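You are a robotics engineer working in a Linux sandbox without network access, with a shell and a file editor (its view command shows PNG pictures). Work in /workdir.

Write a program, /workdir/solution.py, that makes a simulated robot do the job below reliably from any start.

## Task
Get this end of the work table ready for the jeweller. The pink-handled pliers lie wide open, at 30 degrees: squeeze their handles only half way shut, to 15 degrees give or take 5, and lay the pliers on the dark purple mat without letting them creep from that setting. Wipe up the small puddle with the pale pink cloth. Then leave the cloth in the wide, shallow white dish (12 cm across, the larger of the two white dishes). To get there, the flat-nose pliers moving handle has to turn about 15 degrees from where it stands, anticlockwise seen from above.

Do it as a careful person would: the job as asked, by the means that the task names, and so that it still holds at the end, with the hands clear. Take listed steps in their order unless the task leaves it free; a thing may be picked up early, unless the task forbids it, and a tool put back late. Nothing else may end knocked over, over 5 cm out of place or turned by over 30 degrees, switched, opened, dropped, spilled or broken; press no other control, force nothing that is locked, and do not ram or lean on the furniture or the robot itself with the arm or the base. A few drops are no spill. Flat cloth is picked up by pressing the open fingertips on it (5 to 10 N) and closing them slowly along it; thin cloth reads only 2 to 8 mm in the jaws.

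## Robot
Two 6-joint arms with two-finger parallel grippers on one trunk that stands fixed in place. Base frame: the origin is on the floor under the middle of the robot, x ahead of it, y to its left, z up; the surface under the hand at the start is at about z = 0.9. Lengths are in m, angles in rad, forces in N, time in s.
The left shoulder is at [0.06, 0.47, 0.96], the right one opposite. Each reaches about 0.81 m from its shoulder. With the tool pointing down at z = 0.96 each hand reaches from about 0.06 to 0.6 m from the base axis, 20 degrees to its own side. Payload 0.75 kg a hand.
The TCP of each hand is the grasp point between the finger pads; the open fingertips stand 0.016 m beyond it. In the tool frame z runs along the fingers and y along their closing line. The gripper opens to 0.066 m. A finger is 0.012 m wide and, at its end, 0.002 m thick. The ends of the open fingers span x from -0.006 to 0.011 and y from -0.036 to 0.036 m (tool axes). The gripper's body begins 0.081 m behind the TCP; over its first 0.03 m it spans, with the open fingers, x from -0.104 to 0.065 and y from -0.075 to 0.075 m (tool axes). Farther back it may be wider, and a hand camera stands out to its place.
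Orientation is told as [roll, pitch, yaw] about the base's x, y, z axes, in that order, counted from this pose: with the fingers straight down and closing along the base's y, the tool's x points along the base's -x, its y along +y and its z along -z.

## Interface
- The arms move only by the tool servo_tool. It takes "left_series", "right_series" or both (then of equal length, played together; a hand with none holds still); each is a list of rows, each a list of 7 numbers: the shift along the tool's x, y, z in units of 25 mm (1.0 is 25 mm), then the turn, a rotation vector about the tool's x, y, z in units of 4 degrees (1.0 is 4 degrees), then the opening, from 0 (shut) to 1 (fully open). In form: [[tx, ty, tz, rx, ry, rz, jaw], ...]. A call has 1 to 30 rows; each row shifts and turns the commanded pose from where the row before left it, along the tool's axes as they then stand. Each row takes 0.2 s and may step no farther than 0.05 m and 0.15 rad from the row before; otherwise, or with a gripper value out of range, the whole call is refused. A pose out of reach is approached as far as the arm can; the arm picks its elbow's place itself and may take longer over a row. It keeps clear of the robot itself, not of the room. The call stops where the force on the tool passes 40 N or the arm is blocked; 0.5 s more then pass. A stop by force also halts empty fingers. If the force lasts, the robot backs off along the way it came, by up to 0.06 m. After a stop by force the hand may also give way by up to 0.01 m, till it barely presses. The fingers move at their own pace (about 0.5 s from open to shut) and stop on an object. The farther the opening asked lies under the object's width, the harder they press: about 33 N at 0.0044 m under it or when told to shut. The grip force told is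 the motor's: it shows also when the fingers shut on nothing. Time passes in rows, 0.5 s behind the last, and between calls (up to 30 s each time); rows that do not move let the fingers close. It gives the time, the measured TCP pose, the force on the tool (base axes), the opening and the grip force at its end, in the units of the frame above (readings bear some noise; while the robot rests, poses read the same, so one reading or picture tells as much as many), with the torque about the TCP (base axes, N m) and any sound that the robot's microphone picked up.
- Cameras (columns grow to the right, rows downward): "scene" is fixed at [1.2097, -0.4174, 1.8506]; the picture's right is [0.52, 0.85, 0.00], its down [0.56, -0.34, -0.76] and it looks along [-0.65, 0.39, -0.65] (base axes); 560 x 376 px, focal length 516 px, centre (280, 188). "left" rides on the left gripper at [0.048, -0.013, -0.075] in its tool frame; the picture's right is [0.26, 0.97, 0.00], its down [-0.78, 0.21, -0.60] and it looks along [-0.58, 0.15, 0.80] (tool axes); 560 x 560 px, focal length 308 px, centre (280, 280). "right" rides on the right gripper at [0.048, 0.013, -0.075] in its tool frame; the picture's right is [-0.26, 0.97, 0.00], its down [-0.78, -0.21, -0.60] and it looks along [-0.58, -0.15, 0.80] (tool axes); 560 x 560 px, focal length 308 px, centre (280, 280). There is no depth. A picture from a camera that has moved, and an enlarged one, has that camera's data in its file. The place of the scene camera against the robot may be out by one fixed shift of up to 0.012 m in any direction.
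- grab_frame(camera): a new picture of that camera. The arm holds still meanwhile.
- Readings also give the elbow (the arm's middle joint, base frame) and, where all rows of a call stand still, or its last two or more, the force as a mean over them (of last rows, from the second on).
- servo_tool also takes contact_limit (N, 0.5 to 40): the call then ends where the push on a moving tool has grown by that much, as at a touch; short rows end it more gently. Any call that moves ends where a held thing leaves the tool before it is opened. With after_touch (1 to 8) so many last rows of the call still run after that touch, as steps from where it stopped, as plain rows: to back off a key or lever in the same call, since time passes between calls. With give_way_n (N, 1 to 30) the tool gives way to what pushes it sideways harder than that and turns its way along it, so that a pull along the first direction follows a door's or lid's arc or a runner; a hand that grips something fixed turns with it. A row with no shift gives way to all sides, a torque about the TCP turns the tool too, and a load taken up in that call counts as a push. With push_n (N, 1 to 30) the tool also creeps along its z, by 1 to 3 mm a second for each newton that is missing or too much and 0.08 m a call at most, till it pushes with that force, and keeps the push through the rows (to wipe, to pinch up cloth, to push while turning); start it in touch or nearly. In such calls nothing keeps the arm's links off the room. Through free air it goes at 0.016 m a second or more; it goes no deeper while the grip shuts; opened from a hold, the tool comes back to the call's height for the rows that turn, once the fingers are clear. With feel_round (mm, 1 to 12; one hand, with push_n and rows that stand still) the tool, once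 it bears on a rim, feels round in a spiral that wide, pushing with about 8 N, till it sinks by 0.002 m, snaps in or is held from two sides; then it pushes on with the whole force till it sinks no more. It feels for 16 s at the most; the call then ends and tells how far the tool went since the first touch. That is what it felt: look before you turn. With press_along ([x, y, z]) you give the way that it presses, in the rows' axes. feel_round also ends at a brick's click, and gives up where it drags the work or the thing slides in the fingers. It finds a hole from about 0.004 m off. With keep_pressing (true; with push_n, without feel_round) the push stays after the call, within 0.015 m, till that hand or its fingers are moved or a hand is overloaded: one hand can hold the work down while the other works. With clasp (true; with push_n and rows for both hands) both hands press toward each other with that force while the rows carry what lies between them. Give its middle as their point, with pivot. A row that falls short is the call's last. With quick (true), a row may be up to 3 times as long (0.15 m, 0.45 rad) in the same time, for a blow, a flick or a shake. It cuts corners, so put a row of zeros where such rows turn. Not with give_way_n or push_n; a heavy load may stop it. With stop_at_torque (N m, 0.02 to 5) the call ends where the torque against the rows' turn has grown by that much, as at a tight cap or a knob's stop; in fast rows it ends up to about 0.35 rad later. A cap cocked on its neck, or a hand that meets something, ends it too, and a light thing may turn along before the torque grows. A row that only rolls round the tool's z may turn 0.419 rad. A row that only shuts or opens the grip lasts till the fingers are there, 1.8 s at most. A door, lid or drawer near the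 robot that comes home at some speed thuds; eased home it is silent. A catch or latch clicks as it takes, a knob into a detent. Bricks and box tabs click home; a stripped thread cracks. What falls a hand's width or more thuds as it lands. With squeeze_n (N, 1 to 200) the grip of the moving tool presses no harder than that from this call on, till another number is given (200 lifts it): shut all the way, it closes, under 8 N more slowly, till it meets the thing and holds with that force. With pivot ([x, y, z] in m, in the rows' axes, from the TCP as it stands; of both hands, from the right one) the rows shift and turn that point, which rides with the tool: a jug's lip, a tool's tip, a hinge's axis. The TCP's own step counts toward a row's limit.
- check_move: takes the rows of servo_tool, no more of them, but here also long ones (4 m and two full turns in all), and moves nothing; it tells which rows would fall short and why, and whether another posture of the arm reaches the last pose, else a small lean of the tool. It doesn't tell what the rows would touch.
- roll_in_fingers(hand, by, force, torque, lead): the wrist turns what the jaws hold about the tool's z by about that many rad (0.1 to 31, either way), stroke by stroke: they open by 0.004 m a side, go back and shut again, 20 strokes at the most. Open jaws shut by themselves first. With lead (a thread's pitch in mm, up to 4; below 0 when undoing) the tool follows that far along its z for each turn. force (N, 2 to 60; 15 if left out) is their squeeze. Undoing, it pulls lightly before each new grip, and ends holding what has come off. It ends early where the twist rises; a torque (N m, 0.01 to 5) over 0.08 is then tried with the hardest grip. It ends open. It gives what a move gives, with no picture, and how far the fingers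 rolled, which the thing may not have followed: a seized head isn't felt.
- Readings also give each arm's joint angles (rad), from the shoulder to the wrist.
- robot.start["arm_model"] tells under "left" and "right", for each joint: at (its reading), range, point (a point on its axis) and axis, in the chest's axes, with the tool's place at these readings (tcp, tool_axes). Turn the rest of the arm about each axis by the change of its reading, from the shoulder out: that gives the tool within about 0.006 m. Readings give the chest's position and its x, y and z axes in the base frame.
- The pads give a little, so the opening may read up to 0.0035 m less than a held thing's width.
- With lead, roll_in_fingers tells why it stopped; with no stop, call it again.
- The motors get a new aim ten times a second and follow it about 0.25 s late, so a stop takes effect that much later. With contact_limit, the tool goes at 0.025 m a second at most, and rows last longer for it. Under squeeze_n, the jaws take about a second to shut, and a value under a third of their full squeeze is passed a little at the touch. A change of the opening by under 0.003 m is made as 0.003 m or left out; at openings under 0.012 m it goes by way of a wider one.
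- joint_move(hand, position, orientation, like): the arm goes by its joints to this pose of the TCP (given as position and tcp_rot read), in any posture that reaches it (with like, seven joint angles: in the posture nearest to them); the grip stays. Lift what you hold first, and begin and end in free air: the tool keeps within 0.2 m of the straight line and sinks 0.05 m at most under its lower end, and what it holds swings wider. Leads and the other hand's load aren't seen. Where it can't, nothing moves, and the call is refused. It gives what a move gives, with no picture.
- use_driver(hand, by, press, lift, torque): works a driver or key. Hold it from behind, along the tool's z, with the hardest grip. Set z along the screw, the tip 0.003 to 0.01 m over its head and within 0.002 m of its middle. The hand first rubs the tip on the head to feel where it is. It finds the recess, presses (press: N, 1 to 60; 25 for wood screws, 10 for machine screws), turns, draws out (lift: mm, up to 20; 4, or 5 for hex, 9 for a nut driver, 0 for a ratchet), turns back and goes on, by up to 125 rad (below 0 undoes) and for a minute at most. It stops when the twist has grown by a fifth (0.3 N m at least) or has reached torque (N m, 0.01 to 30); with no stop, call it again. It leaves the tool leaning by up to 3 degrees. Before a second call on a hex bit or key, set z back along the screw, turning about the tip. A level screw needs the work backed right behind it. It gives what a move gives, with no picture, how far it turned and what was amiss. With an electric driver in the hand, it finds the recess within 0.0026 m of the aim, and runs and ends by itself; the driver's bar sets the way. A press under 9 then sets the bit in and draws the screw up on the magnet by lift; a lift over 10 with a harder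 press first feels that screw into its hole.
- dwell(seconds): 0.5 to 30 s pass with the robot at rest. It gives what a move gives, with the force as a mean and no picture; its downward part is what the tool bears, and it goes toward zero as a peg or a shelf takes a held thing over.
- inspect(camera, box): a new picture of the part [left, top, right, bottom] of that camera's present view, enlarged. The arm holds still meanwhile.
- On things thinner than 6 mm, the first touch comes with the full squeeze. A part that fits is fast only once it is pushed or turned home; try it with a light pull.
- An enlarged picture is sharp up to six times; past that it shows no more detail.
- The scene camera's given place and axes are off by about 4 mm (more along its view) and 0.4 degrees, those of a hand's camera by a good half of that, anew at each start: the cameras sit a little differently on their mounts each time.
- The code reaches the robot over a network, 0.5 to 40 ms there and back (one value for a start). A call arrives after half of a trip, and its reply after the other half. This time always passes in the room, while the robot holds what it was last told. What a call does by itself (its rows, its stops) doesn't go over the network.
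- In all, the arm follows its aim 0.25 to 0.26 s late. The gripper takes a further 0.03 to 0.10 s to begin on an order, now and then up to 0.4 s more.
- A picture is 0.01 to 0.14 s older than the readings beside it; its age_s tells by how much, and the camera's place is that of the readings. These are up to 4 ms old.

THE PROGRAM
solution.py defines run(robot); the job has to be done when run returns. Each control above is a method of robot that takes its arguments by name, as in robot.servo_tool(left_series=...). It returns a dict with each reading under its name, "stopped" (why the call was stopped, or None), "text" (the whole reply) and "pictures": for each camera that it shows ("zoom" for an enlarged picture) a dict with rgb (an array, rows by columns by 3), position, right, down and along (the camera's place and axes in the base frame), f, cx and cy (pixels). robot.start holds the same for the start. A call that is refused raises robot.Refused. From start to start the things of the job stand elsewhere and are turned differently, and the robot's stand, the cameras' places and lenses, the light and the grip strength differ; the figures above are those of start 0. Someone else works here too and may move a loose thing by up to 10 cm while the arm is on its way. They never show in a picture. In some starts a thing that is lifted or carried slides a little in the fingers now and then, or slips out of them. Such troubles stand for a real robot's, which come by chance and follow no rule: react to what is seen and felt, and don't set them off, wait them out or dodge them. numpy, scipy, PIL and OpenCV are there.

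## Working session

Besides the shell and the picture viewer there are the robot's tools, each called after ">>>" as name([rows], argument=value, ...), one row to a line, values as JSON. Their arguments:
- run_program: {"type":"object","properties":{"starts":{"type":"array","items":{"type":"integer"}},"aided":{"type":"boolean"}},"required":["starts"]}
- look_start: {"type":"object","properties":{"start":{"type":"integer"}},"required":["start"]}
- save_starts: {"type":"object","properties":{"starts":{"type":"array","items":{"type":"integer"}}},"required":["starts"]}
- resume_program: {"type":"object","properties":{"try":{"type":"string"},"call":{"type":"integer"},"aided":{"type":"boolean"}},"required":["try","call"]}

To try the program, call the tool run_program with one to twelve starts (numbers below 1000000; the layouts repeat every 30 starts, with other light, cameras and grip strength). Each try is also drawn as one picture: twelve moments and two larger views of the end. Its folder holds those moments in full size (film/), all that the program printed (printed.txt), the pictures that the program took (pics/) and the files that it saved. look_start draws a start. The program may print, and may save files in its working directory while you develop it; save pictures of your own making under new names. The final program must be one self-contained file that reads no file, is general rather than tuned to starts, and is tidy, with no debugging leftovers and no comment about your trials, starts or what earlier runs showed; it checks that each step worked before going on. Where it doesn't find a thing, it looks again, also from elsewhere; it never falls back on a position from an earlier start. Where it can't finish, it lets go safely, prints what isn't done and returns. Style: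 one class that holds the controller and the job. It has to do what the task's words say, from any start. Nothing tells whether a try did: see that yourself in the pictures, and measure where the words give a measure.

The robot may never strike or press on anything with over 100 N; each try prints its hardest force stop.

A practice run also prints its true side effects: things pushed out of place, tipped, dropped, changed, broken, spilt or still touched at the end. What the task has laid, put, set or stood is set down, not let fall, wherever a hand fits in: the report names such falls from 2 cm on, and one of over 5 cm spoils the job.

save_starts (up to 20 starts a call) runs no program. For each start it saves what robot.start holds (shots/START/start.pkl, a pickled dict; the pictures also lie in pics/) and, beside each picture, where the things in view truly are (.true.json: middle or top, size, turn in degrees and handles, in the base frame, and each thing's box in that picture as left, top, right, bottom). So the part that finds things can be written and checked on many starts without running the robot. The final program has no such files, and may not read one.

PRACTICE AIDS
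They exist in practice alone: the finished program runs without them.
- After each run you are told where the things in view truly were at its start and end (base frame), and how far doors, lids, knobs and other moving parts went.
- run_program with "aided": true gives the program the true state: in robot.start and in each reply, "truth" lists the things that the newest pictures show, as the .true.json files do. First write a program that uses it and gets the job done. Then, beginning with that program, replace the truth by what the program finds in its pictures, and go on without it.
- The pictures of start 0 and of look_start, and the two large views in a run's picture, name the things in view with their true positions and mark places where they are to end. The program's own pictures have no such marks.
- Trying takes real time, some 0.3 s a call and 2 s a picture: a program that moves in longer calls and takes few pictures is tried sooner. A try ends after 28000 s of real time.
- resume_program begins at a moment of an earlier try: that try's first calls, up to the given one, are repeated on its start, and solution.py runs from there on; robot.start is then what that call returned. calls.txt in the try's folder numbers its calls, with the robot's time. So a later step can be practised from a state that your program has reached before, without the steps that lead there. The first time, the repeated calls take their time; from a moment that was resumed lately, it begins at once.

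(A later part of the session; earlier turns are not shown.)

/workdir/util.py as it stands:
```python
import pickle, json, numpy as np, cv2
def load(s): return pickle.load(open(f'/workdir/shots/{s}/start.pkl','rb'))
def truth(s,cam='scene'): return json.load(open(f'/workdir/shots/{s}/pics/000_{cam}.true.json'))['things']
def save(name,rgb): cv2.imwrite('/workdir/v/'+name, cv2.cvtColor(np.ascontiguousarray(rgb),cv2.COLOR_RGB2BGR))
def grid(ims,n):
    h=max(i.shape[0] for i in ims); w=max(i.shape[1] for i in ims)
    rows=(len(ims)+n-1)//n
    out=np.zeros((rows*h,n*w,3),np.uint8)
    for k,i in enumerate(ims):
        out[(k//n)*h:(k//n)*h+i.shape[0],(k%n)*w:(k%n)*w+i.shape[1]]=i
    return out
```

View /workdir/v/g1.png

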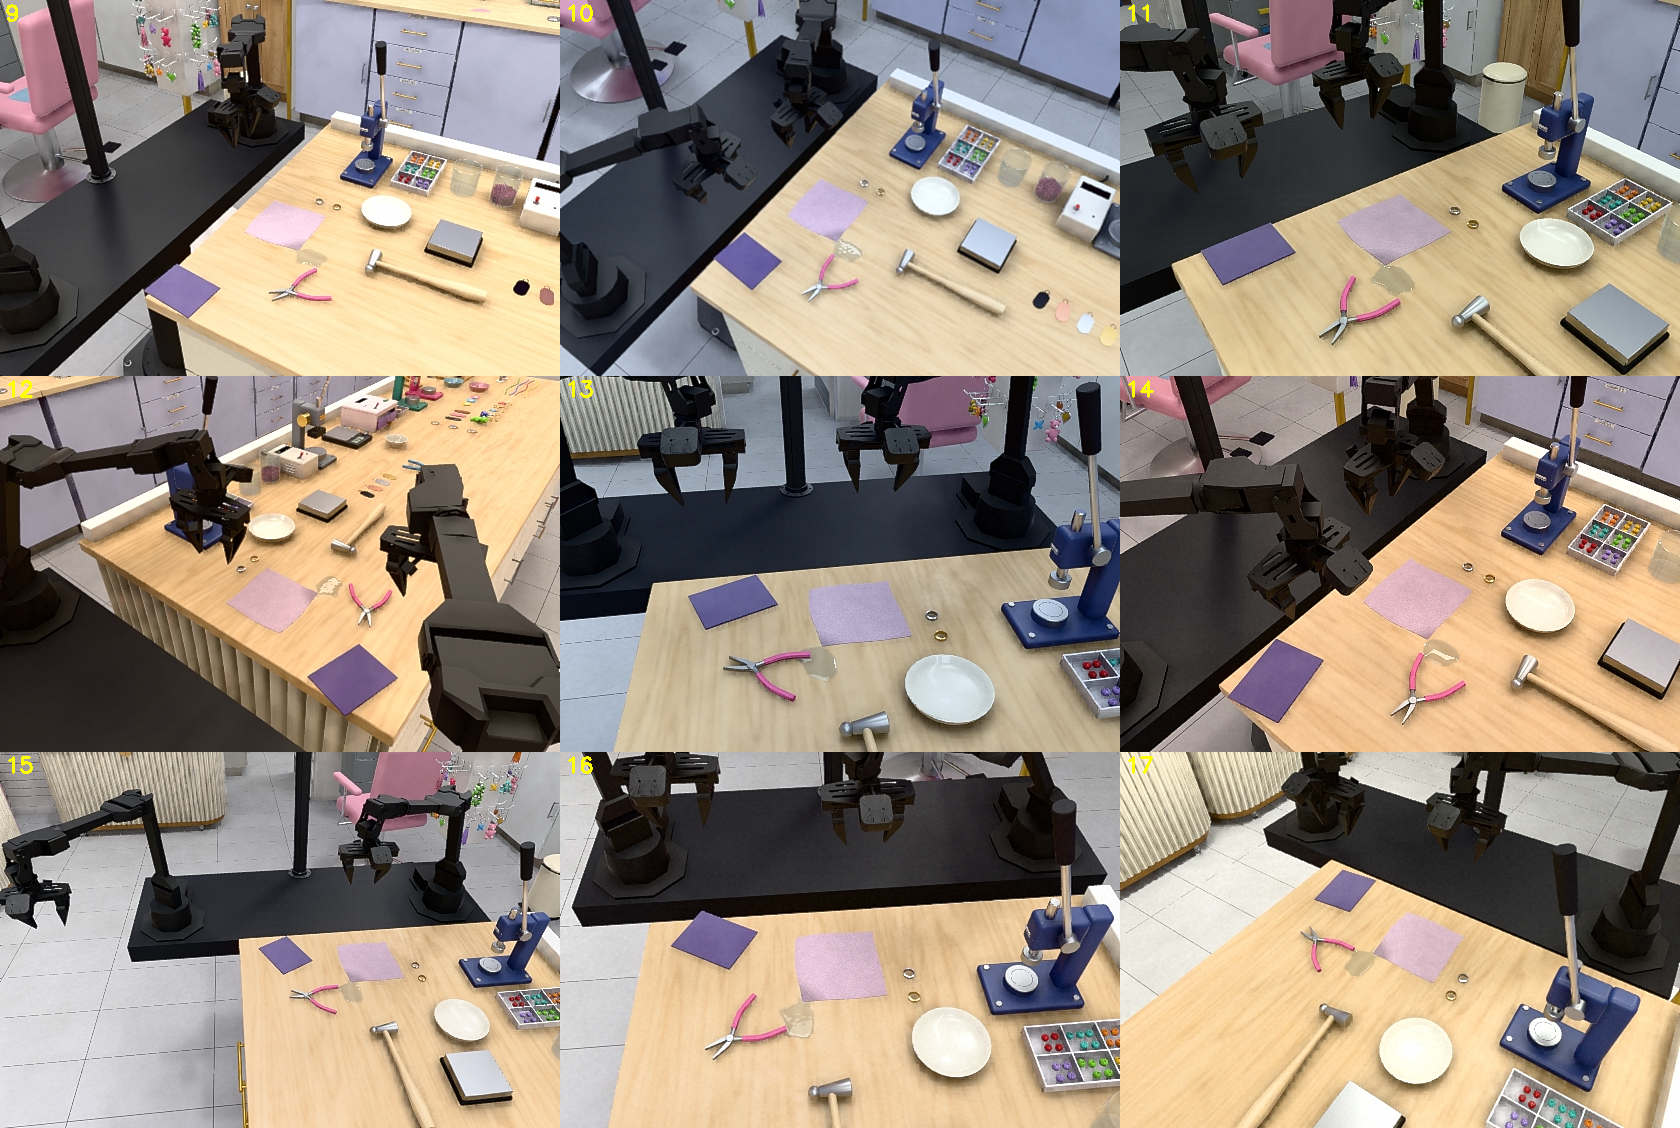

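View /workdir/v/g2.png

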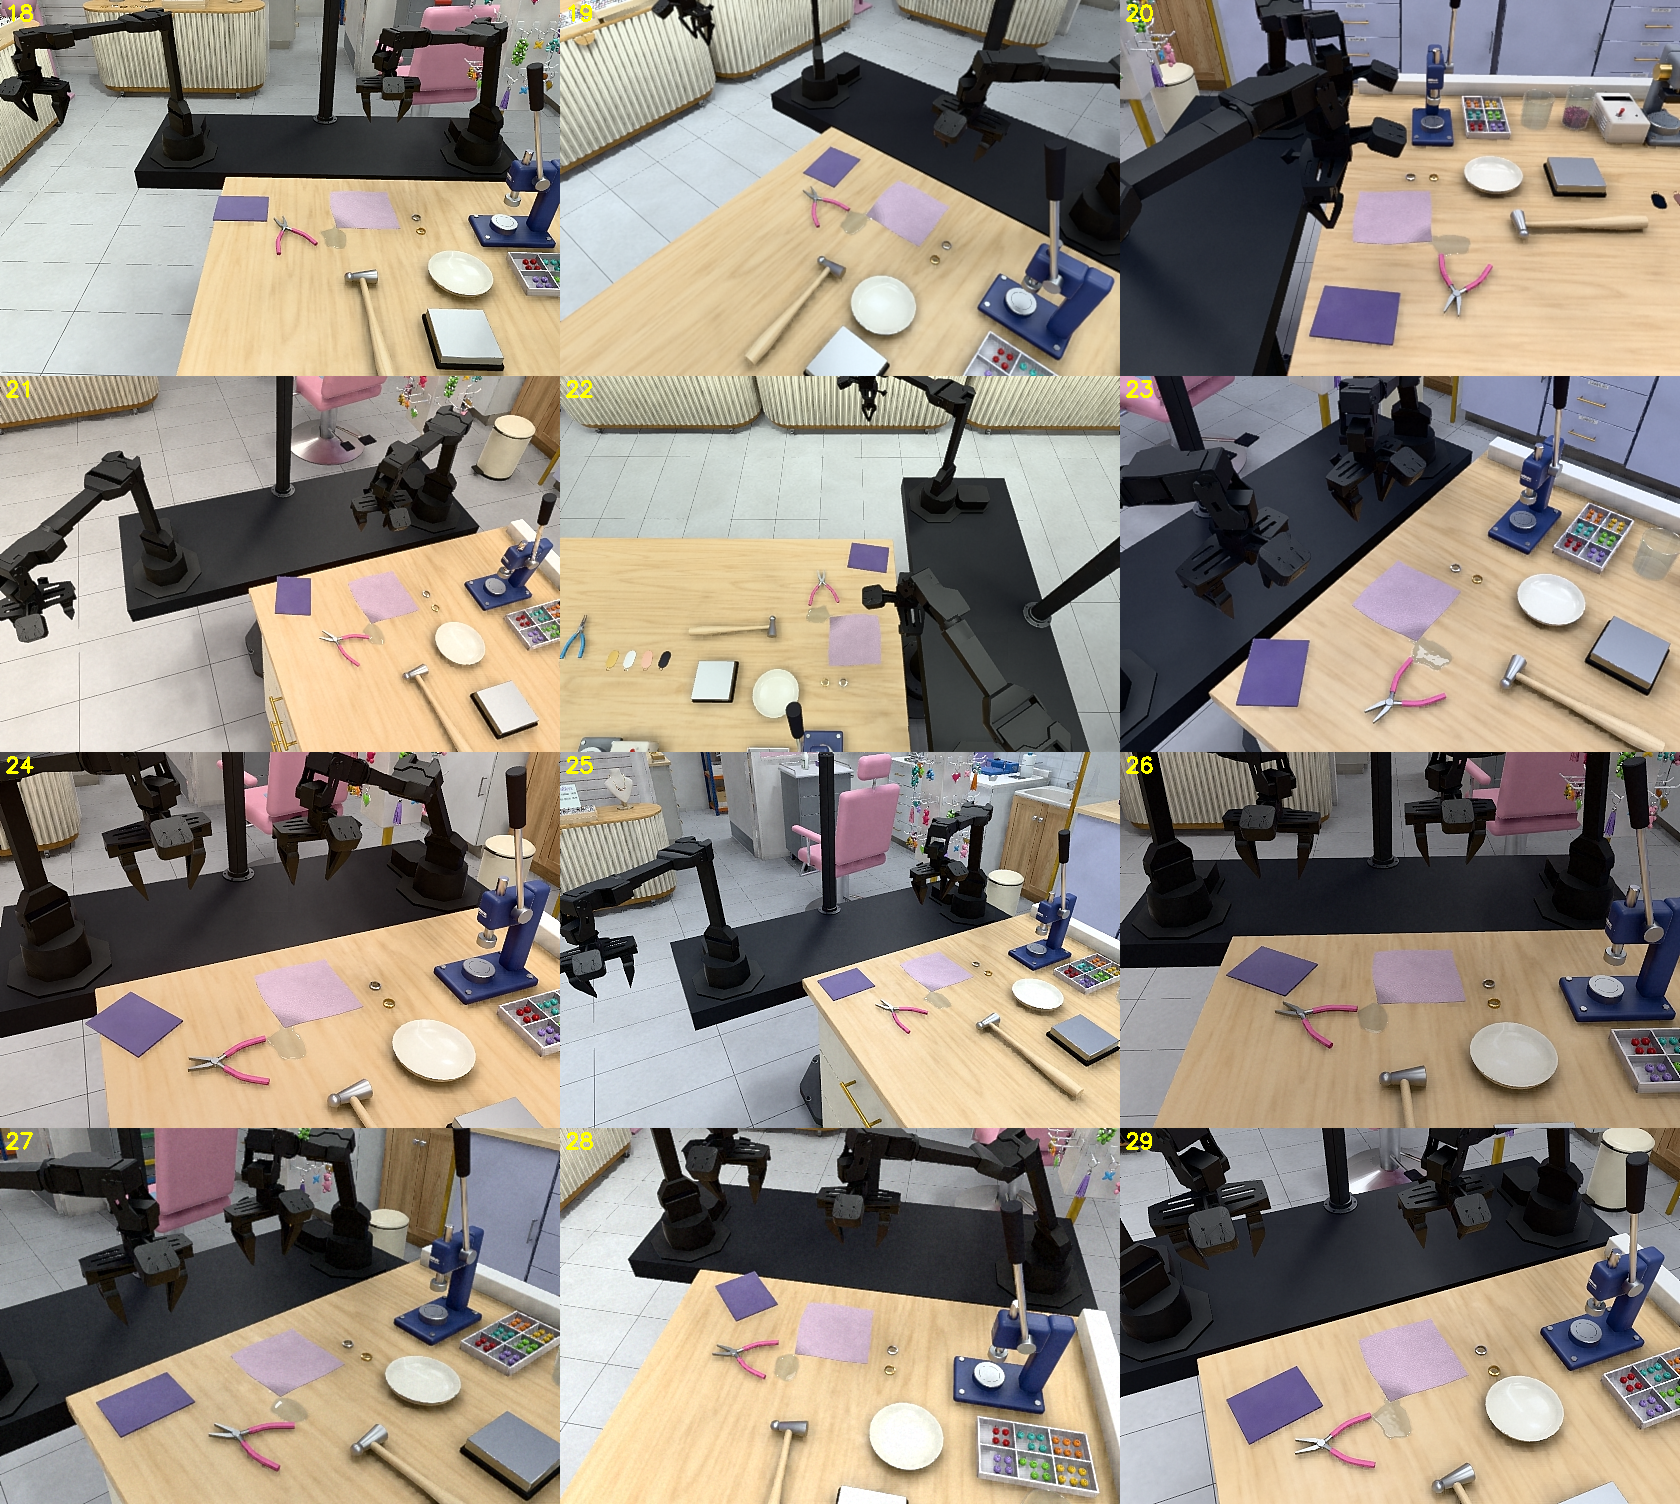

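```bash
cd /workdir; cat > devbase.py <<'E'
import time, pickle
import numpy as np, cv2
from scipy.spatial.transform import Rotation as Rot
np.set_printoptions(precision=4, suppress=True, linewidth=200)
R0 = np.diag([-1.0, 1.0, -1.0])
SH = {'left': np.array([0.06, 0.47, 0.96]), 'right': np.array([0.06, -0.47, 0.96])}
def rpy2R(r): return Rot.from_euler('xyz', r).as_matrix() @ R0
def R2rpy(R): return Rot.from_matrix(R @ R0).as_euler('xyz')
def aim(yaw, lean=0.0, toward=0.0):
    ax = np.array([np.sin(toward), -np.cos(toward), 0.0])
    return Rot.from_rotvec(ax * lean).as_matrix() @ Rot.from_euler('z', yaw).as_matrix() @ R0
class Dev:
    def __init__(s, robot):
        s.r = robot; s.st = dict(robot.start); s.jaw = {h: min(1.0, s.st[h + '_gripper_width'] / 0.066) for h in SH}; s.log = []
    def take(s, rep, tag=''):
        s.st.update(rep); s.log.append((tag, {k: v for k, v in rep.items()})); return rep
    def pose(s, h): return np.array(s.st[h + '_position']), rpy2R(s.st[h + '_tcp_rot'])
    def show(s, h, tag=''):
        t = s.st
        print(f"{tag:14s} t={t['time_s']:.1f} p={t[h+'_position']} r={t[h+'_tcp_rot']} F={t[h+'_ft_force']} w={t[h+'_gripper_width']} g={t[h+'_grip_force']} stop={t['stopped']}")
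    def rows(s, h, p, R, jaw=None, step=0.03, turn=0.12):
        p0, Ra = s.pose(h)
        rv = Rot.from_matrix(Ra.T @ R).as_rotvec()
        n = int(max(1, np.ceil(np.linalg.norm(p - p0) / step), np.ceil(np.linalg.norm(rv) / turn)))
        j0 = s.jaw[h]; j1 = j0 if jaw is None else jaw
        out = []
        for i in range(n):
            Ri = Ra @ Rot.from_rotvec(rv * i / n).as_matrix()
            out.append([*(Ri.T @ (p - p0) / n / 0.025), *(np.degrees(rv / n) / 4), j0 + (j1 - j0) * (i + 1) / n])
        s.jaw[h] = j1
        return [[float(x) for x in r] for r in out]
    def servo(s, h, rows, tag='', **kw):
        for i in range(0, len(rows), 30):
            t = time.time()
            rep = s.take(s.r.servo_tool(**{h + '_series': rows[i:i + 30]}, **kw), tag)
            s.dt = time.time() - t
            if rep['stopped']: break
        s.show(h, tag)
        return rep
    def move(s, h, p, R, jaw=None, step=0.03, tag='move', **kw):
        return s.servo(h, s.rows(h, np.array(p, float), R, jaw, step), tag, **kw)
    def grab(s, cam, tag='grab'):
        return s.take(s.r.grab_frame(camera=cam), tag)['pictures'][cam]
    def zoom(s, cam, box, tag='zoom'):
        return s.take(s.r.inspect(camera=cam, box=[int(b) for b in box]), tag)['pictures']['zoom']
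    def thing(s, name, key='centre'):
        for tag, rep in [('', s.r.start)] + s.log if False else reversed([('', s.r.start)] + s.log):
            tr = rep.get('truth')
            if tr:
                tr = tr['things'] if isinstance(tr, dict) else tr
                for o in tr:
                    if o['name'] == name and key in o: return o
    def dump(s):
        pickle.dump([('start', dict(s.r.start))] + s.log, open('log.pkl', 'wb'))
def proj(pic, P):
    d = np.asarray(P, float) - pic['position']
    z = d @ pic['along']
    return np.stack([pic['cx'] + pic['f'] * (d @ pic['right']) / z, pic['cy'] + pic['f'] * (d @ pic['down']) / z], -1)
E
cat > exp.py <<'E'
def run(robot):
    d = Dev(robot)
    try:
        print(type(robot.start.get('truth')), str(robot.start.get('truth'))[:300])
        h = 'right'
        piv = np.array(d.thing('flat-nose pliers moving handle')['pivot'])
        yaw = np.radians(d.thing('flat-nose pliers')['yaw'])
        c = proj(robot.start['pictures']['scene'], piv + 0.03 * np.array([-np.cos(yaw), -np.sin(yaw), 0]))
        d.zoom('scene', [c[0] - 45, c[1] - 35, c[0] + 45, c[1] + 35])
        d.show(h, 'start')
        for i in range(2):
            rep = d.servo(h, [[0, 0, 0, 0, 0, 0, 1]], 'still')
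        print(rep['text']); print(rep.keys(), list(rep['pictures']), d.dt)
        hd = yaw + np.pi - np.radians(15)
        hd = (hd + np.pi) % (2 * np.pi) - np.pi
        u = np.array([np.cos(hd), np.sin(hd), 0])
        R = aim(hd)
        for z in (1.02, 0.97, 0.94):
            p = piv + 0.0 * u; p[2] = z
            print('target', p, R2rpy(R))
            d.move(h, p, R); d.move(h, p, R, tag='fix'); d.move(h, p, R, tag='fix')
            d.grab(h)
        d.grab('scene')
        print(robot.check_move(right_series=[[0, 0, 1, 0, 0, 0, 1], [-8, 0, 0, 0, 0, 0, 1]]))
    finally:
        d.dump()
E
cat devbase.py exp.py > solution.py
```

```text
(no output)
```

>>> run_program(starts=[4], aided=true)

```text
start 4: the program ran to its end; ended at 10 s after 17 calls; force stops 0; side effects: none; picture: runs/003_start4/film.png
truly, at the start (base frame, m): flat-nose pliers moving handle middle [0.543, -0.238, 0.905], turned to 30.0 degrees (shut 0.0, open 30.0); flat-nose pliers middle [0.504, -0.222, 0.905], turned -119.0 degrees; bead mat top [0.36, -0.264, 0.904], turned 7.0 degrees; polishing cloth middle [0.388, -0.044, 0.901], its own corners [[0.461, 0.035, 0.902], [0.314, 0.029, 0.902], [0.316, -0.118, 0.901], [0.463, -0.111, 0.901]], 100% lying open; drip dish top [0.565, 0.126, 0.904], turned 176.0 degrees; plain ring middle [0.42, 0.08, 0.903], turned 180.0 degrees; bead mat middle [0.36, -0.264, 0.902], turned 7.0 degrees; plain ring middle [0.47, 0.08, 0.903], turned 180.0 degrees; ring reducing press ram middle [0.47, 0.26, 1.037], slid to -0.0 (shut 0.0, open 0.046); ring reducing press lever middle [0.5, 0.234, 1.203], turned to -0.0 degrees (shut 0.0, open 65.0); drip dish middle [0.565, 0.126, 0.911], turned 176.0 degrees; glass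 bead middle [0.571, 0.273, 0.909], turned 161.0 degrees; glass bead middle [0.57, 0.289, 0.909], turned -178.0 degrees; glass bead middle [0.589, 0.271, 0.909], turned 176.0 degrees; glass bead middle [0.59, 0.288, 0.909], turned 156.0 degrees; glass bead middle [0.571, 0.313, 0.909], turned 157.0 degrees
truly, at the end (base frame, m): flat-nose pliers moving handle middle [0.527, -0.265, 0.905], turned to 30.0 degrees (shut 0.0, open 30.0); flat-nose pliers middle [0.489, -0.282, 0.905], turned -73.0 degrees; bead mat top [0.36, -0.264, 0.904], turned 7.0 degrees; polishing cloth middle [0.388, -0.044, 0.901], its own corners [[0.461, 0.035, 0.902], [0.314, 0.029, 0.902], [0.316, -0.118, 0.901], [0.463, -0.111, 0.901]], 100% lying open; drip dish top [0.565, 0.126, 0.904], turned 176.0 degrees; bead mat middle [0.36, -0.264, 0.902], turned 7.0 degrees; plain ring middle [0.42, 0.08, 0.903], turned 180.0 degrees; plain ring middle [0.47, 0.08, 0.903], turned 180.0 degrees; ring reducing press ram middle [0.47, 0.26, 1.037], slid to -0.0 (shut 0.0, open 0.046); chasing hammer middle [0.75, -0.07, 0.914], turned -176.0 degrees; ring reducing press lever middle [0.5, 0.234, 1.203], turned to -0.0 degrees (shut 0.0, open 65.0); drip dish middle [0.565, 0.126, 0.911], turned 176.0 degrees; glass bead middle [0.571, 0.273, 0.909], turned 161.0 degrees; glass bead middle [0.57, 0.289, 0.909], turned -178.0 degrees; glass bead middle [0.589, 0.271, 0.909], turned 176.0 degrees; steel bench block middle [0.77, 0.08, 0.915], turned 0.0 degrees
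truly, parts that move: flat-nose pliers moving handle turns from 0 (shut) to 30 (open) degrees: 30 at the start, 29.5 to 30 on the way, 30 at the end; ring reducing press ram slides from 0 (shut) to 46 (open) mm: -0 at the start, -0 to -0 on the way, -0 at the end; ring reducing press lever turns from 0 (shut) to 65 (open) degrees: -0 at the start, -0 to -0 on the way, -0 at the end
re)', 'truth': [{'name': 'flat-nose pliers moving handle', 'centre': [0.527, -0.265, 0.905], 'moves': 'turns', 'axis': [0.0, 0.0, -1.0], 'pivot': [0.505, -0.302, 0.905], 'now': 30.0, 'shut_open': [0.0, 30.0]}, {'name': 'flat-nose pliers', 'centre': [0.489, -0.282, 0.905], 'size': [0.132, 0.033, 0.01], 'yaw': -73.0, 'tilt': 0, 'foot_top_z': [0.9, 0.91]}, {'name': 'bead mat', 'top': [0.36, -0.264, 0.904], 'size': [0.12, 0.09], 'yaw': 7.0}, {'name': 'polishing cloth', 'centre': [0.388, -0.044, 0.901], 'corners': [[0.316, -0.118, 0.901], [0.463, -0.111, 0.901], [0.461, 0.035, 0.902], [0.314, 0.029, 0.902]], 'top_z': 0.902, 'own_corners': [[0.461, 0.035, 0.902], [0.314, 0.029, 0.902], [0.316, -0.118, 0.901], [0.463, -0.111, 0.901]], 'lies_open': 1.0}, {'name': 'drip dish', 'top': [0.565, 0.126, 0.904], 'size': [0.075, 0.075], 'yaw': 176.0}, {'name': 'bead mat', 'centre': [0.36, -0.264, 0.902], 'size': [0.13, 0.1, 0.004], 'yaw': 7.0, 'tilt': 0, 'foot_top_z': [0.9, 0.904]}, {'name': 'plain ring', 'centre': [0.42, 0.08, 0.903], 'size': [0.021, 0.021, 0.006], 'yaw': 180.0, 'tilt': 0, 'foot_top_z': [0.9, 0.906]}, {'name': 'plain ring', 'centre': [0.47, 0.08, 0.903], 'size': [0.021, 0.021, 0.006], 'yaw': 180.0, 'tilt': 0, 'foot_top_z': [0.9, 0.906]}, {'name': 'ring reducing press ram', 'centre': [0.47, 0.26, 1.037], 'moves': 'slides', 'axis': [0.0, 0.0, -1.0], 'now': -0.0, 'shut_open': [0.0, 0.046]}, {'name':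 'chasing hammer', 'centre': [0.75, -0.07, 0.914], 'size': [0.268, 0.065, 0.028], 'yaw': -176.0, 'tilt': 0, 'foot_top_z': [0.9, 0.928]}, {'name': 'ring reducing press lever', 'centre': [0.5, 0.234, 1.203], 'handles': [[0.5, 0.212, 1.264]], 'moves': 'turns', 'axis': [1.0, 0.0, 0.0], 'pivot': [0.5, 0.285, 1.062], 'now': -0.0, 'shut_open': [0.0, 65.0]}, {'name': 'drip dish', 'centre': [0.565, 0.126, 0.911], 'size': [0.124, 0.118, 0.021], 'yaw': 176.0, 'tilt': 0, 'foot_top_z': [0.9, 0.921]}, {'name': 'glass bead', 'centre': [0.571, 0.273, 0.909], 'size': [0.011, 0.011, 0.011], 'yaw': 161.0, 'tilt': 0, 'foot_top_z': [0.903, 0.914]}, {'name': 'glass bead', 'centre': [0.57, 0.289, 0.909], 'size': [0.011, 0.011, 0.011], 'yaw': -178.0, 'tilt': 0, 'foot_top_z': [0.903, 0.914]}, {'name': 'glass bead', 'centre': [0.589, 0.271, 0.909], 'size': [0.011, 0.011, 0.011], 'yaw': 176.0, 'tilt': 0, 'foot_top_z': [0.903, 0.914]}, {'name': 'steel bench block', 'centre': [0.77, 0.08, 0.915], 'size': [0.11, 0.11, 0.03], 'yaw': 0.0, 'tilt': 0, 'foot_top_z': [0.9, 0.93]}], 'pictures': {}}
```

```bash
cd /workdir; ls runs/003_start4 runs/003_start4/pics runs/003_start4/film; cut -c1-400 runs/003_start4/printed.txt; cat runs/003_start4/calls.txt | cut -c1-150
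```

```text
runs/003_start4:
calls.txt
film
film.png
log.pkl
pics
printed.txt
solution.py

runs/003_start4/film:
00_0s.png
01_0s.png
02_5s.png
03_5s.png
04_5s.png
05_5s.png
06_10s.png
07_10s.png
08_10s.png
09_10s.png
10_10s.png
11_10s.png

runs/003_start4/pics:
000_left.json
000_left.png
000_right.json
000_right.png
000_scene.json
000_scene.png
001_zoom.json
001_zoom.png
008_right.json
008_right.png
012_right.json
012_right.png
016_right.json
016_right.png
017_scene.json
017_scene.png
<class 'list'> [{'name': 'flat-nose pliers moving handle', 'centre': [0.543, -0.238, 0.905], 'moves': 'turns', 'axis': [0.0, 0.0, -1.0], 'pivot': [0.501, -0.248, 0.905], 'now': 30.0, 'shut_open': [0.0, 30.0]}, {'name': 'flat-nose pliers', 'centre': [0.504, -0.222, 0.905], 'size': [0.132, 0.033, 0.01], 'yaw': -119.
start          t=0.0 p=[0.2922, -0.2004, 1.1298] r=[-0.009, 0.005, 0.0] F=[-0.3, -0.4, 0.1] w=0.066 g=0.1 stop=None
still          t=0.8 p=[0.2924, -0.2003, 1.1298] r=[-0.011, 0.003, 0.002] F=[-0.5, -2.5, -0.9] w=0.066 g=0.1 stop=None
still          t=1.5 p=[0.2923, -0.2003, 1.1298] r=[-0.011, 0.003, 0.002] F=[-0.8, -1.9, -2.2] w=0.066 g=0.2 stop=None
time_s: 1.5
left_position: [0.2894, 0.0193, 1.071]
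left_tcp_rot: [0.012, 0.005, -0.004]
left_ft_force: [6.5, -12.6, 8.3]
left_mean force: [7.06, -13.01, 8.56]
left_moment: [0.21, 0.2, -0.07]
left_gripper_width: 0.066
left_grip_force: 0.0
left_joint angles: [1.1, 0.648, 0.0, 0.559, 0.0, 1.951, 1.096]
left_elbow: [0.1638, 0.266, 1.163]
right_position: [0.2923, -0.2003, 1.1298]
right_tcp_rot: [-0.011, 0.003, 0.002]
right_ft_force: [-0.8, -1.9, -2.2]
right_mean force: [-1.16, -2.49, -2.7]
right_moment: [0.16, 0.03, 0.04]
right_gripper_width: 0.066
right_grip_force: 0.2
right_joint angles: [0.862, 0.023, 0.0, 1.309, -0.003, 1.82, 0.859]
right_elbow: [0.103, -0.4186, 1.2589]
right joints allow a turn about the tool's z of: [2.094, -3.84]
chest position: [0.0001, -0.0, 0.96]
chest axes: [[1.0, 0.0, 0.0], [0.0, 1.0, 0.0], [0.0, 0.0, 1.0]]
dict_keys(['stopped', 'text', 'time_s', 'left_position', 'left_tcp_rot', 'left_ft_force', 'left_mean force', 'left_moment', 'left_gripper_width', 'left_grip_force', 'left_joint angles', 'left_elbow', 'right_position', 'right_tcp_rot', 'right_ft_force', 'right_mean force', 'right_moment', 'right_gripper_width', 'right_grip_force', 'right_joint angles', 'right_elbow', "right joints allow a turn abou
target [ 0.501 -0.248  1.02 ] [0.     0.     0.8029]
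move           t=3.9 p=[0.4975, -0.2462, 1.0195] r=[0.007, 0.0, 0.8] F=[-21.0, -10.0, -9.8] w=0.066 g=0.1 stop=None
fix            t=4.6 p=[0.5019, -0.2484, 1.02] r=[0.003, 0.0, 0.8] F=[-16.6, -7.7, -4.9] w=0.066 g=0.1 stop=None
fix            t=5.3 p=[0.5024, -0.2492, 1.0202] r=[0.0, 0.0, 0.802] F=[-18.6, -10.1, -7.5] w=0.066 g=0.1 stop=None
target [ 0.501 -0.248  0.97 ] [0.     0.     0.8029]
move           t=6.2 p=[0.5026, -0.2484, 0.9716] r=[-0.002, 0.002, 0.807] F=[9.7, 4.5, 5.9] w=0.066 g=0.0 stop=None
fix            t=7.0 p=[0.5017, -0.2485, 0.9648] r=[0.0, 0.002, 0.807] F=[12.8, 6.8, 5.1] w=0.066 g=0.1 stop=None
fix            t=7.7 p=[0.4994, -0.2482, 0.9648] r=[0.005, 0.01, 0.799] F=[-10.1, -5.5, -7.2] w=0.066 g=0.0 stop=None
target [ 0.501 -0.248  0.94 ] [0.     0.     0.8029]
move           t=8.4 p=[0.5015, -0.2469, 0.9488] r=[-0.003, -0.009, 0.799] F=[11.1, 4.4, 5.0] w=0.066 g=0.1 stop=None
fix            t=9.1 p=[0.5019, -0.2472, 0.9442] r=[-0.004, -0.014, 0.808] F=[5.9, 4.2, 6.7] w=0.066 g=0.1 stop=None
fix            t=9.9 p=[0.501, -0.2475, 0.942] r=[-0.002, -0.009, 0.806] F=[-1.9, -0.8, 3.4] w=0.066 g=0.1 stop=None
{'stopped': None, 'text': 'right hand would fall short: row 2 (row 2: the arm is stretched; short by 0.104 m and 0.0 rad; no clear posture reaches the last pose from here)', 'right hand would fall short': 'row 2 (row 2: the arm is stretched; short by 0.104 m and 0.0 rad; no clear posture reaches the last pose from here)', 'truth': [{'name': 'flat-nose pliers moving handle', 'centre': [0.527, -0.26
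1 0.1 s inspect
2 0.8 s servo_tool
3 1.5 s servo_tool
4 3.9 s servo_tool
5 4.6 s servo_tool
6 5.3 s servo_tool
7 5.3 s grab_frame
8 6.2 s servo_tool
9 7.0 s servo_tool
10 7.7 s servo_tool
11 7.7 s grab_frame
12 8.4 s servo_tool
13 9.1 s servo_tool
14 9.9 s servo_tool
15 9.9 s grab_frame
16 10.0 s grab_frame
17 10.0 s check_move
```

View /workdir/runs/003_start4/film.png

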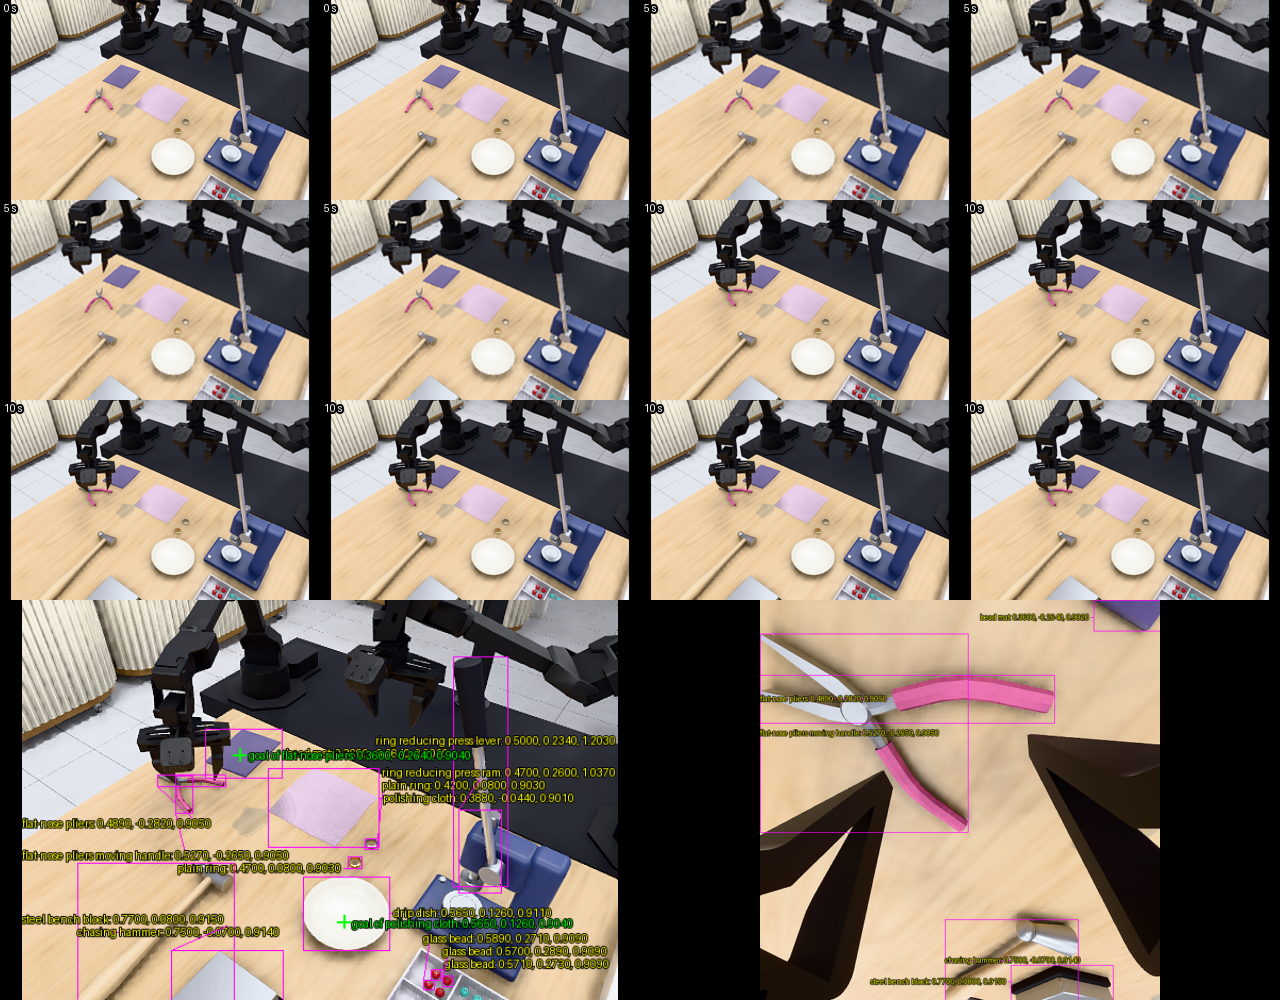

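```bash
cd /workdir; python3 -c "
from util import *
L=pickle.load(open('runs/003_start4/log.pkl','rb'))
ims=[]
for tag,r in L[1:]:
    for c,p in r['pictures'].items():
        print(tag,c,p['rgb'].shape,p['f'],p['cx'],p['cy'])
        if c!='scene': ims.append(p['rgb'])
save('a.png',grid(ims,2))
"
```

```text
zoom zoom (376, 560, 3) 2478.2 897.7 150.4
grab right (560, 560, 3) 307.8 280.0 280.0
grab right (560, 560, 3) 307.8 280.0 280.0
grab right (560, 560, 3) 307.8 280.0 280.0
grab scene (376, 560, 3) 461.4 280.0 188.0
```

View /workdir/v/a.png

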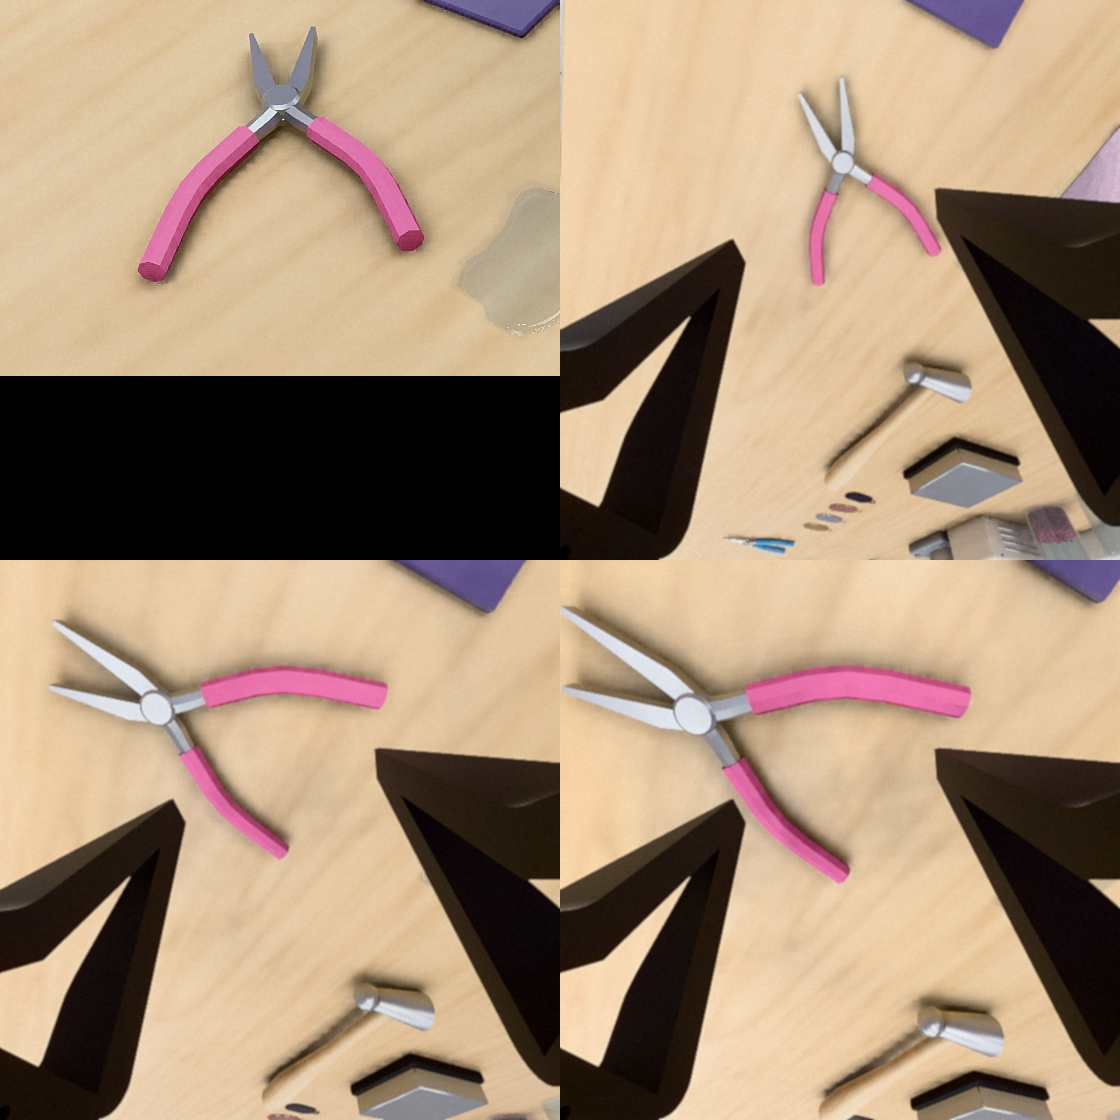

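```bash
cd /workdir; cat >> util.py <<'E'
def proj(pic, P):
    d = np.asarray(P, float) - pic['position']
    z = d @ pic['along']
    return np.stack([pic['cx'] + pic['f'] * (d @ pic['right']) / z, pic['cy'] + pic['f'] * (d @ pic['down']) / z], -1)
def rect(pic, c, ang, half, res, z):
    n=int(2*half/res)
    a=(np.arange(n)+0.5)*res-half
    U,V=np.meshgrid(a,-a)
    P=np.stack([c[0]+U*np.cos(ang)-V*np.sin(ang), c[1]+U*np.sin(ang)+V*np.cos(ang), np.full_like(U,z)],-1)
    q=proj(pic,P).astype(np.float32)-0.5
    return cv2.remap(pic['rgb'],q[...,0],q[...,1],cv2.INTER_LINEAR)
def log(run): return pickle.load(open(f'/workdir/runs/{run}/log.pkl','rb'))
E
python3 -c "
from util import *
L=log('003_start4')
p=L[1][1]['pictures']['zoom']
# pivot boss top pixel
u,v=281,97
d=p['along']+p['right']*(u-p['cx'])/p['f']+p['down']*(v-p['cy'])/p['f']
P=p['position']+d*(0.910-p['position'][2])/d[2]; print(P, d/np.linalg.norm(d))
ang=np.radians(-119+180-15)
c=P[:2]+0.02*np.array([np.cos(ang),np.sin(ang)])
im=rect(p,c,ang,0.08,0.00016,0.905).copy()
for k in range(-8,9):
    x=int(500+k*62.5); col=(0,0,255) if k in(-2,) else (90,90,90)
    cv2.line(im,(x,0),(x,999),col,1); cv2.line(im,(0,x),(999,x),(0,0,255) if k==0 else (90,90,90),1)
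save('a.png',im)
"
```

```text
[ 0.48356819 -0.25590103  0.91      ] [-0.45026737 -0.62345872 -0.63918582]
```

View /workdir/v/a.png

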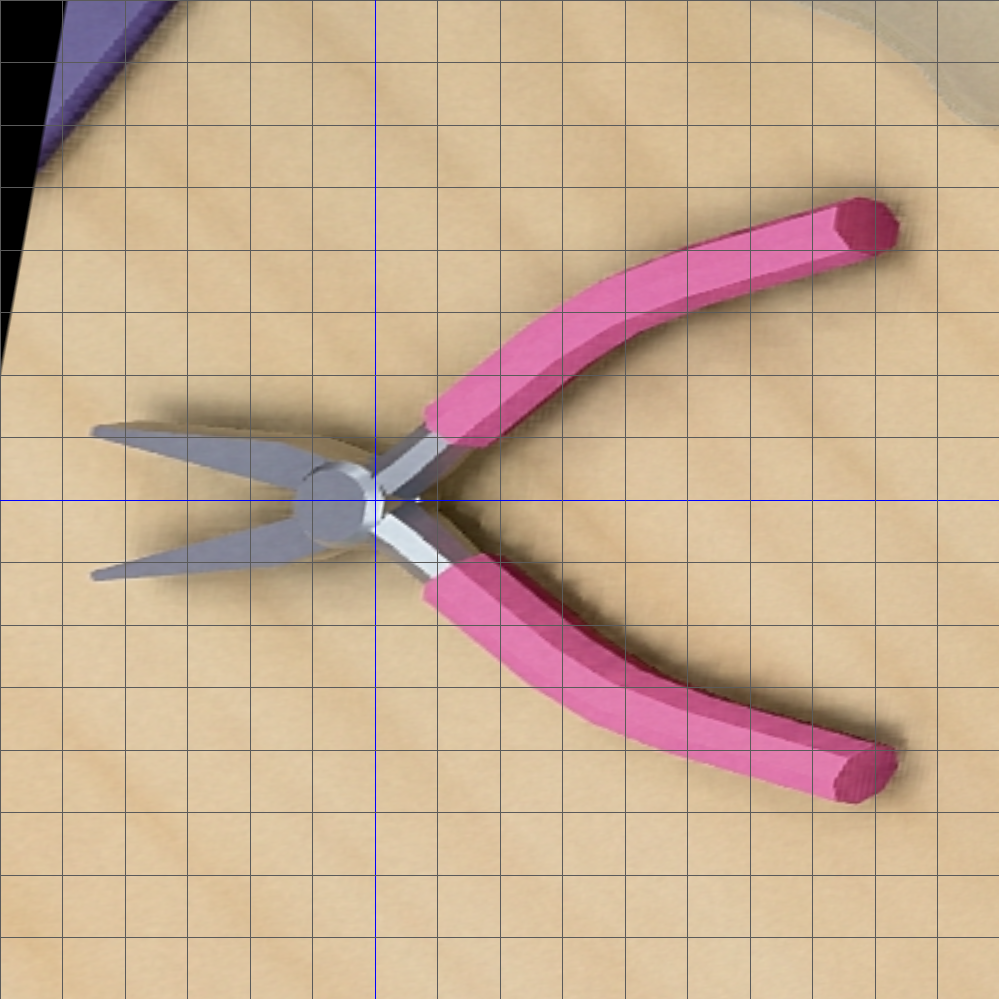

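```bash
cd /workdir; cat > exp.py <<'E'
def run(robot):
    d = Dev(robot)
    try:
        cl = np.array(d.thing('polishing cloth')['centre'])
        sc = robot.start['pictures']['scene']
        def zoom_at(c, r):
            q = proj(sc, np.array([[c[0] + a * r, c[1] + b * r, 0.9] for a in (-1, 1) for b in (-1, 1)]))
            lo, hi = q.min(0), q.max(0)
            d.zoom('scene', [max(0, lo[0]), max(0, lo[1]), min(560, hi[0]), min(376, hi[1])])
        zoom_at(cl + [0.08, -0.05, 0], 0.25)
        zoom_at(cl + [0.05, -0.2, 0], 0.13)
        zoom_at(cl + [0.08, 0.0, 0], 0.13)
        def go(h, p, yaw, lean=0.0, jaw=None):
            p = np.array(p); rad = np.arctan2(*(p - SH[h])[[1, 0]])
            R = aim(np.radians(yaw), np.radians(lean), rad)
            d.move(h, p, R, jaw); d.grab(h, f'{h} {p} {yaw} {lean}')
        y = cl[1]
        h = 'right'
        go(h, [0.40, y - 0.2, 1.08], 0)
        go(h, [0.48, y - 0.2, 1.02], 0, 10)
        go(h, [0.48, y - 0.2, 0.97], 0, 0)
        go(h, [0.48, y - 0.2, 1.02], 70, 0)
        go(h, [0.48, y - 0.2, 1.02], 140, 0)
        go(h, [0.48, y - 0.2, 1.02], 0, 0)
        go(h, [0.48, y - 0.2, 1.02], -90, 0)
        go(h, [0.36, y - 0.22, 1.02], -90, 0)
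        go(h, [0.36, y - 0.22, 1.02], 0, 0, 0.5)
        go(h, [0.36, y - 0.22, 0.97], 0, 0, 0.0)
        go(h, [0.40, y - 0.03, 1.02], 45, 20, 1.0)
        go(h, [0.30, y - 0.3, 1.10], 0, 0)
        h = 'left'
        go(h, [0.36, y + 0.03, 1.07], 0, 15)
        go(h, [0.39, y, 1.0], -50, 20)
        go(h, [0.39, y, 0.96], -50, 20)
        go(h, [0.44, y - 0.04, 1.0], -50, 40)
        go(h, [0.33, y + 0.06, 1.02], -50, 0)
        d.grab('scene')
    finally:
        d.dump()
E
cat devbase.py exp.py > solution.py
```

```text
(no output)
```

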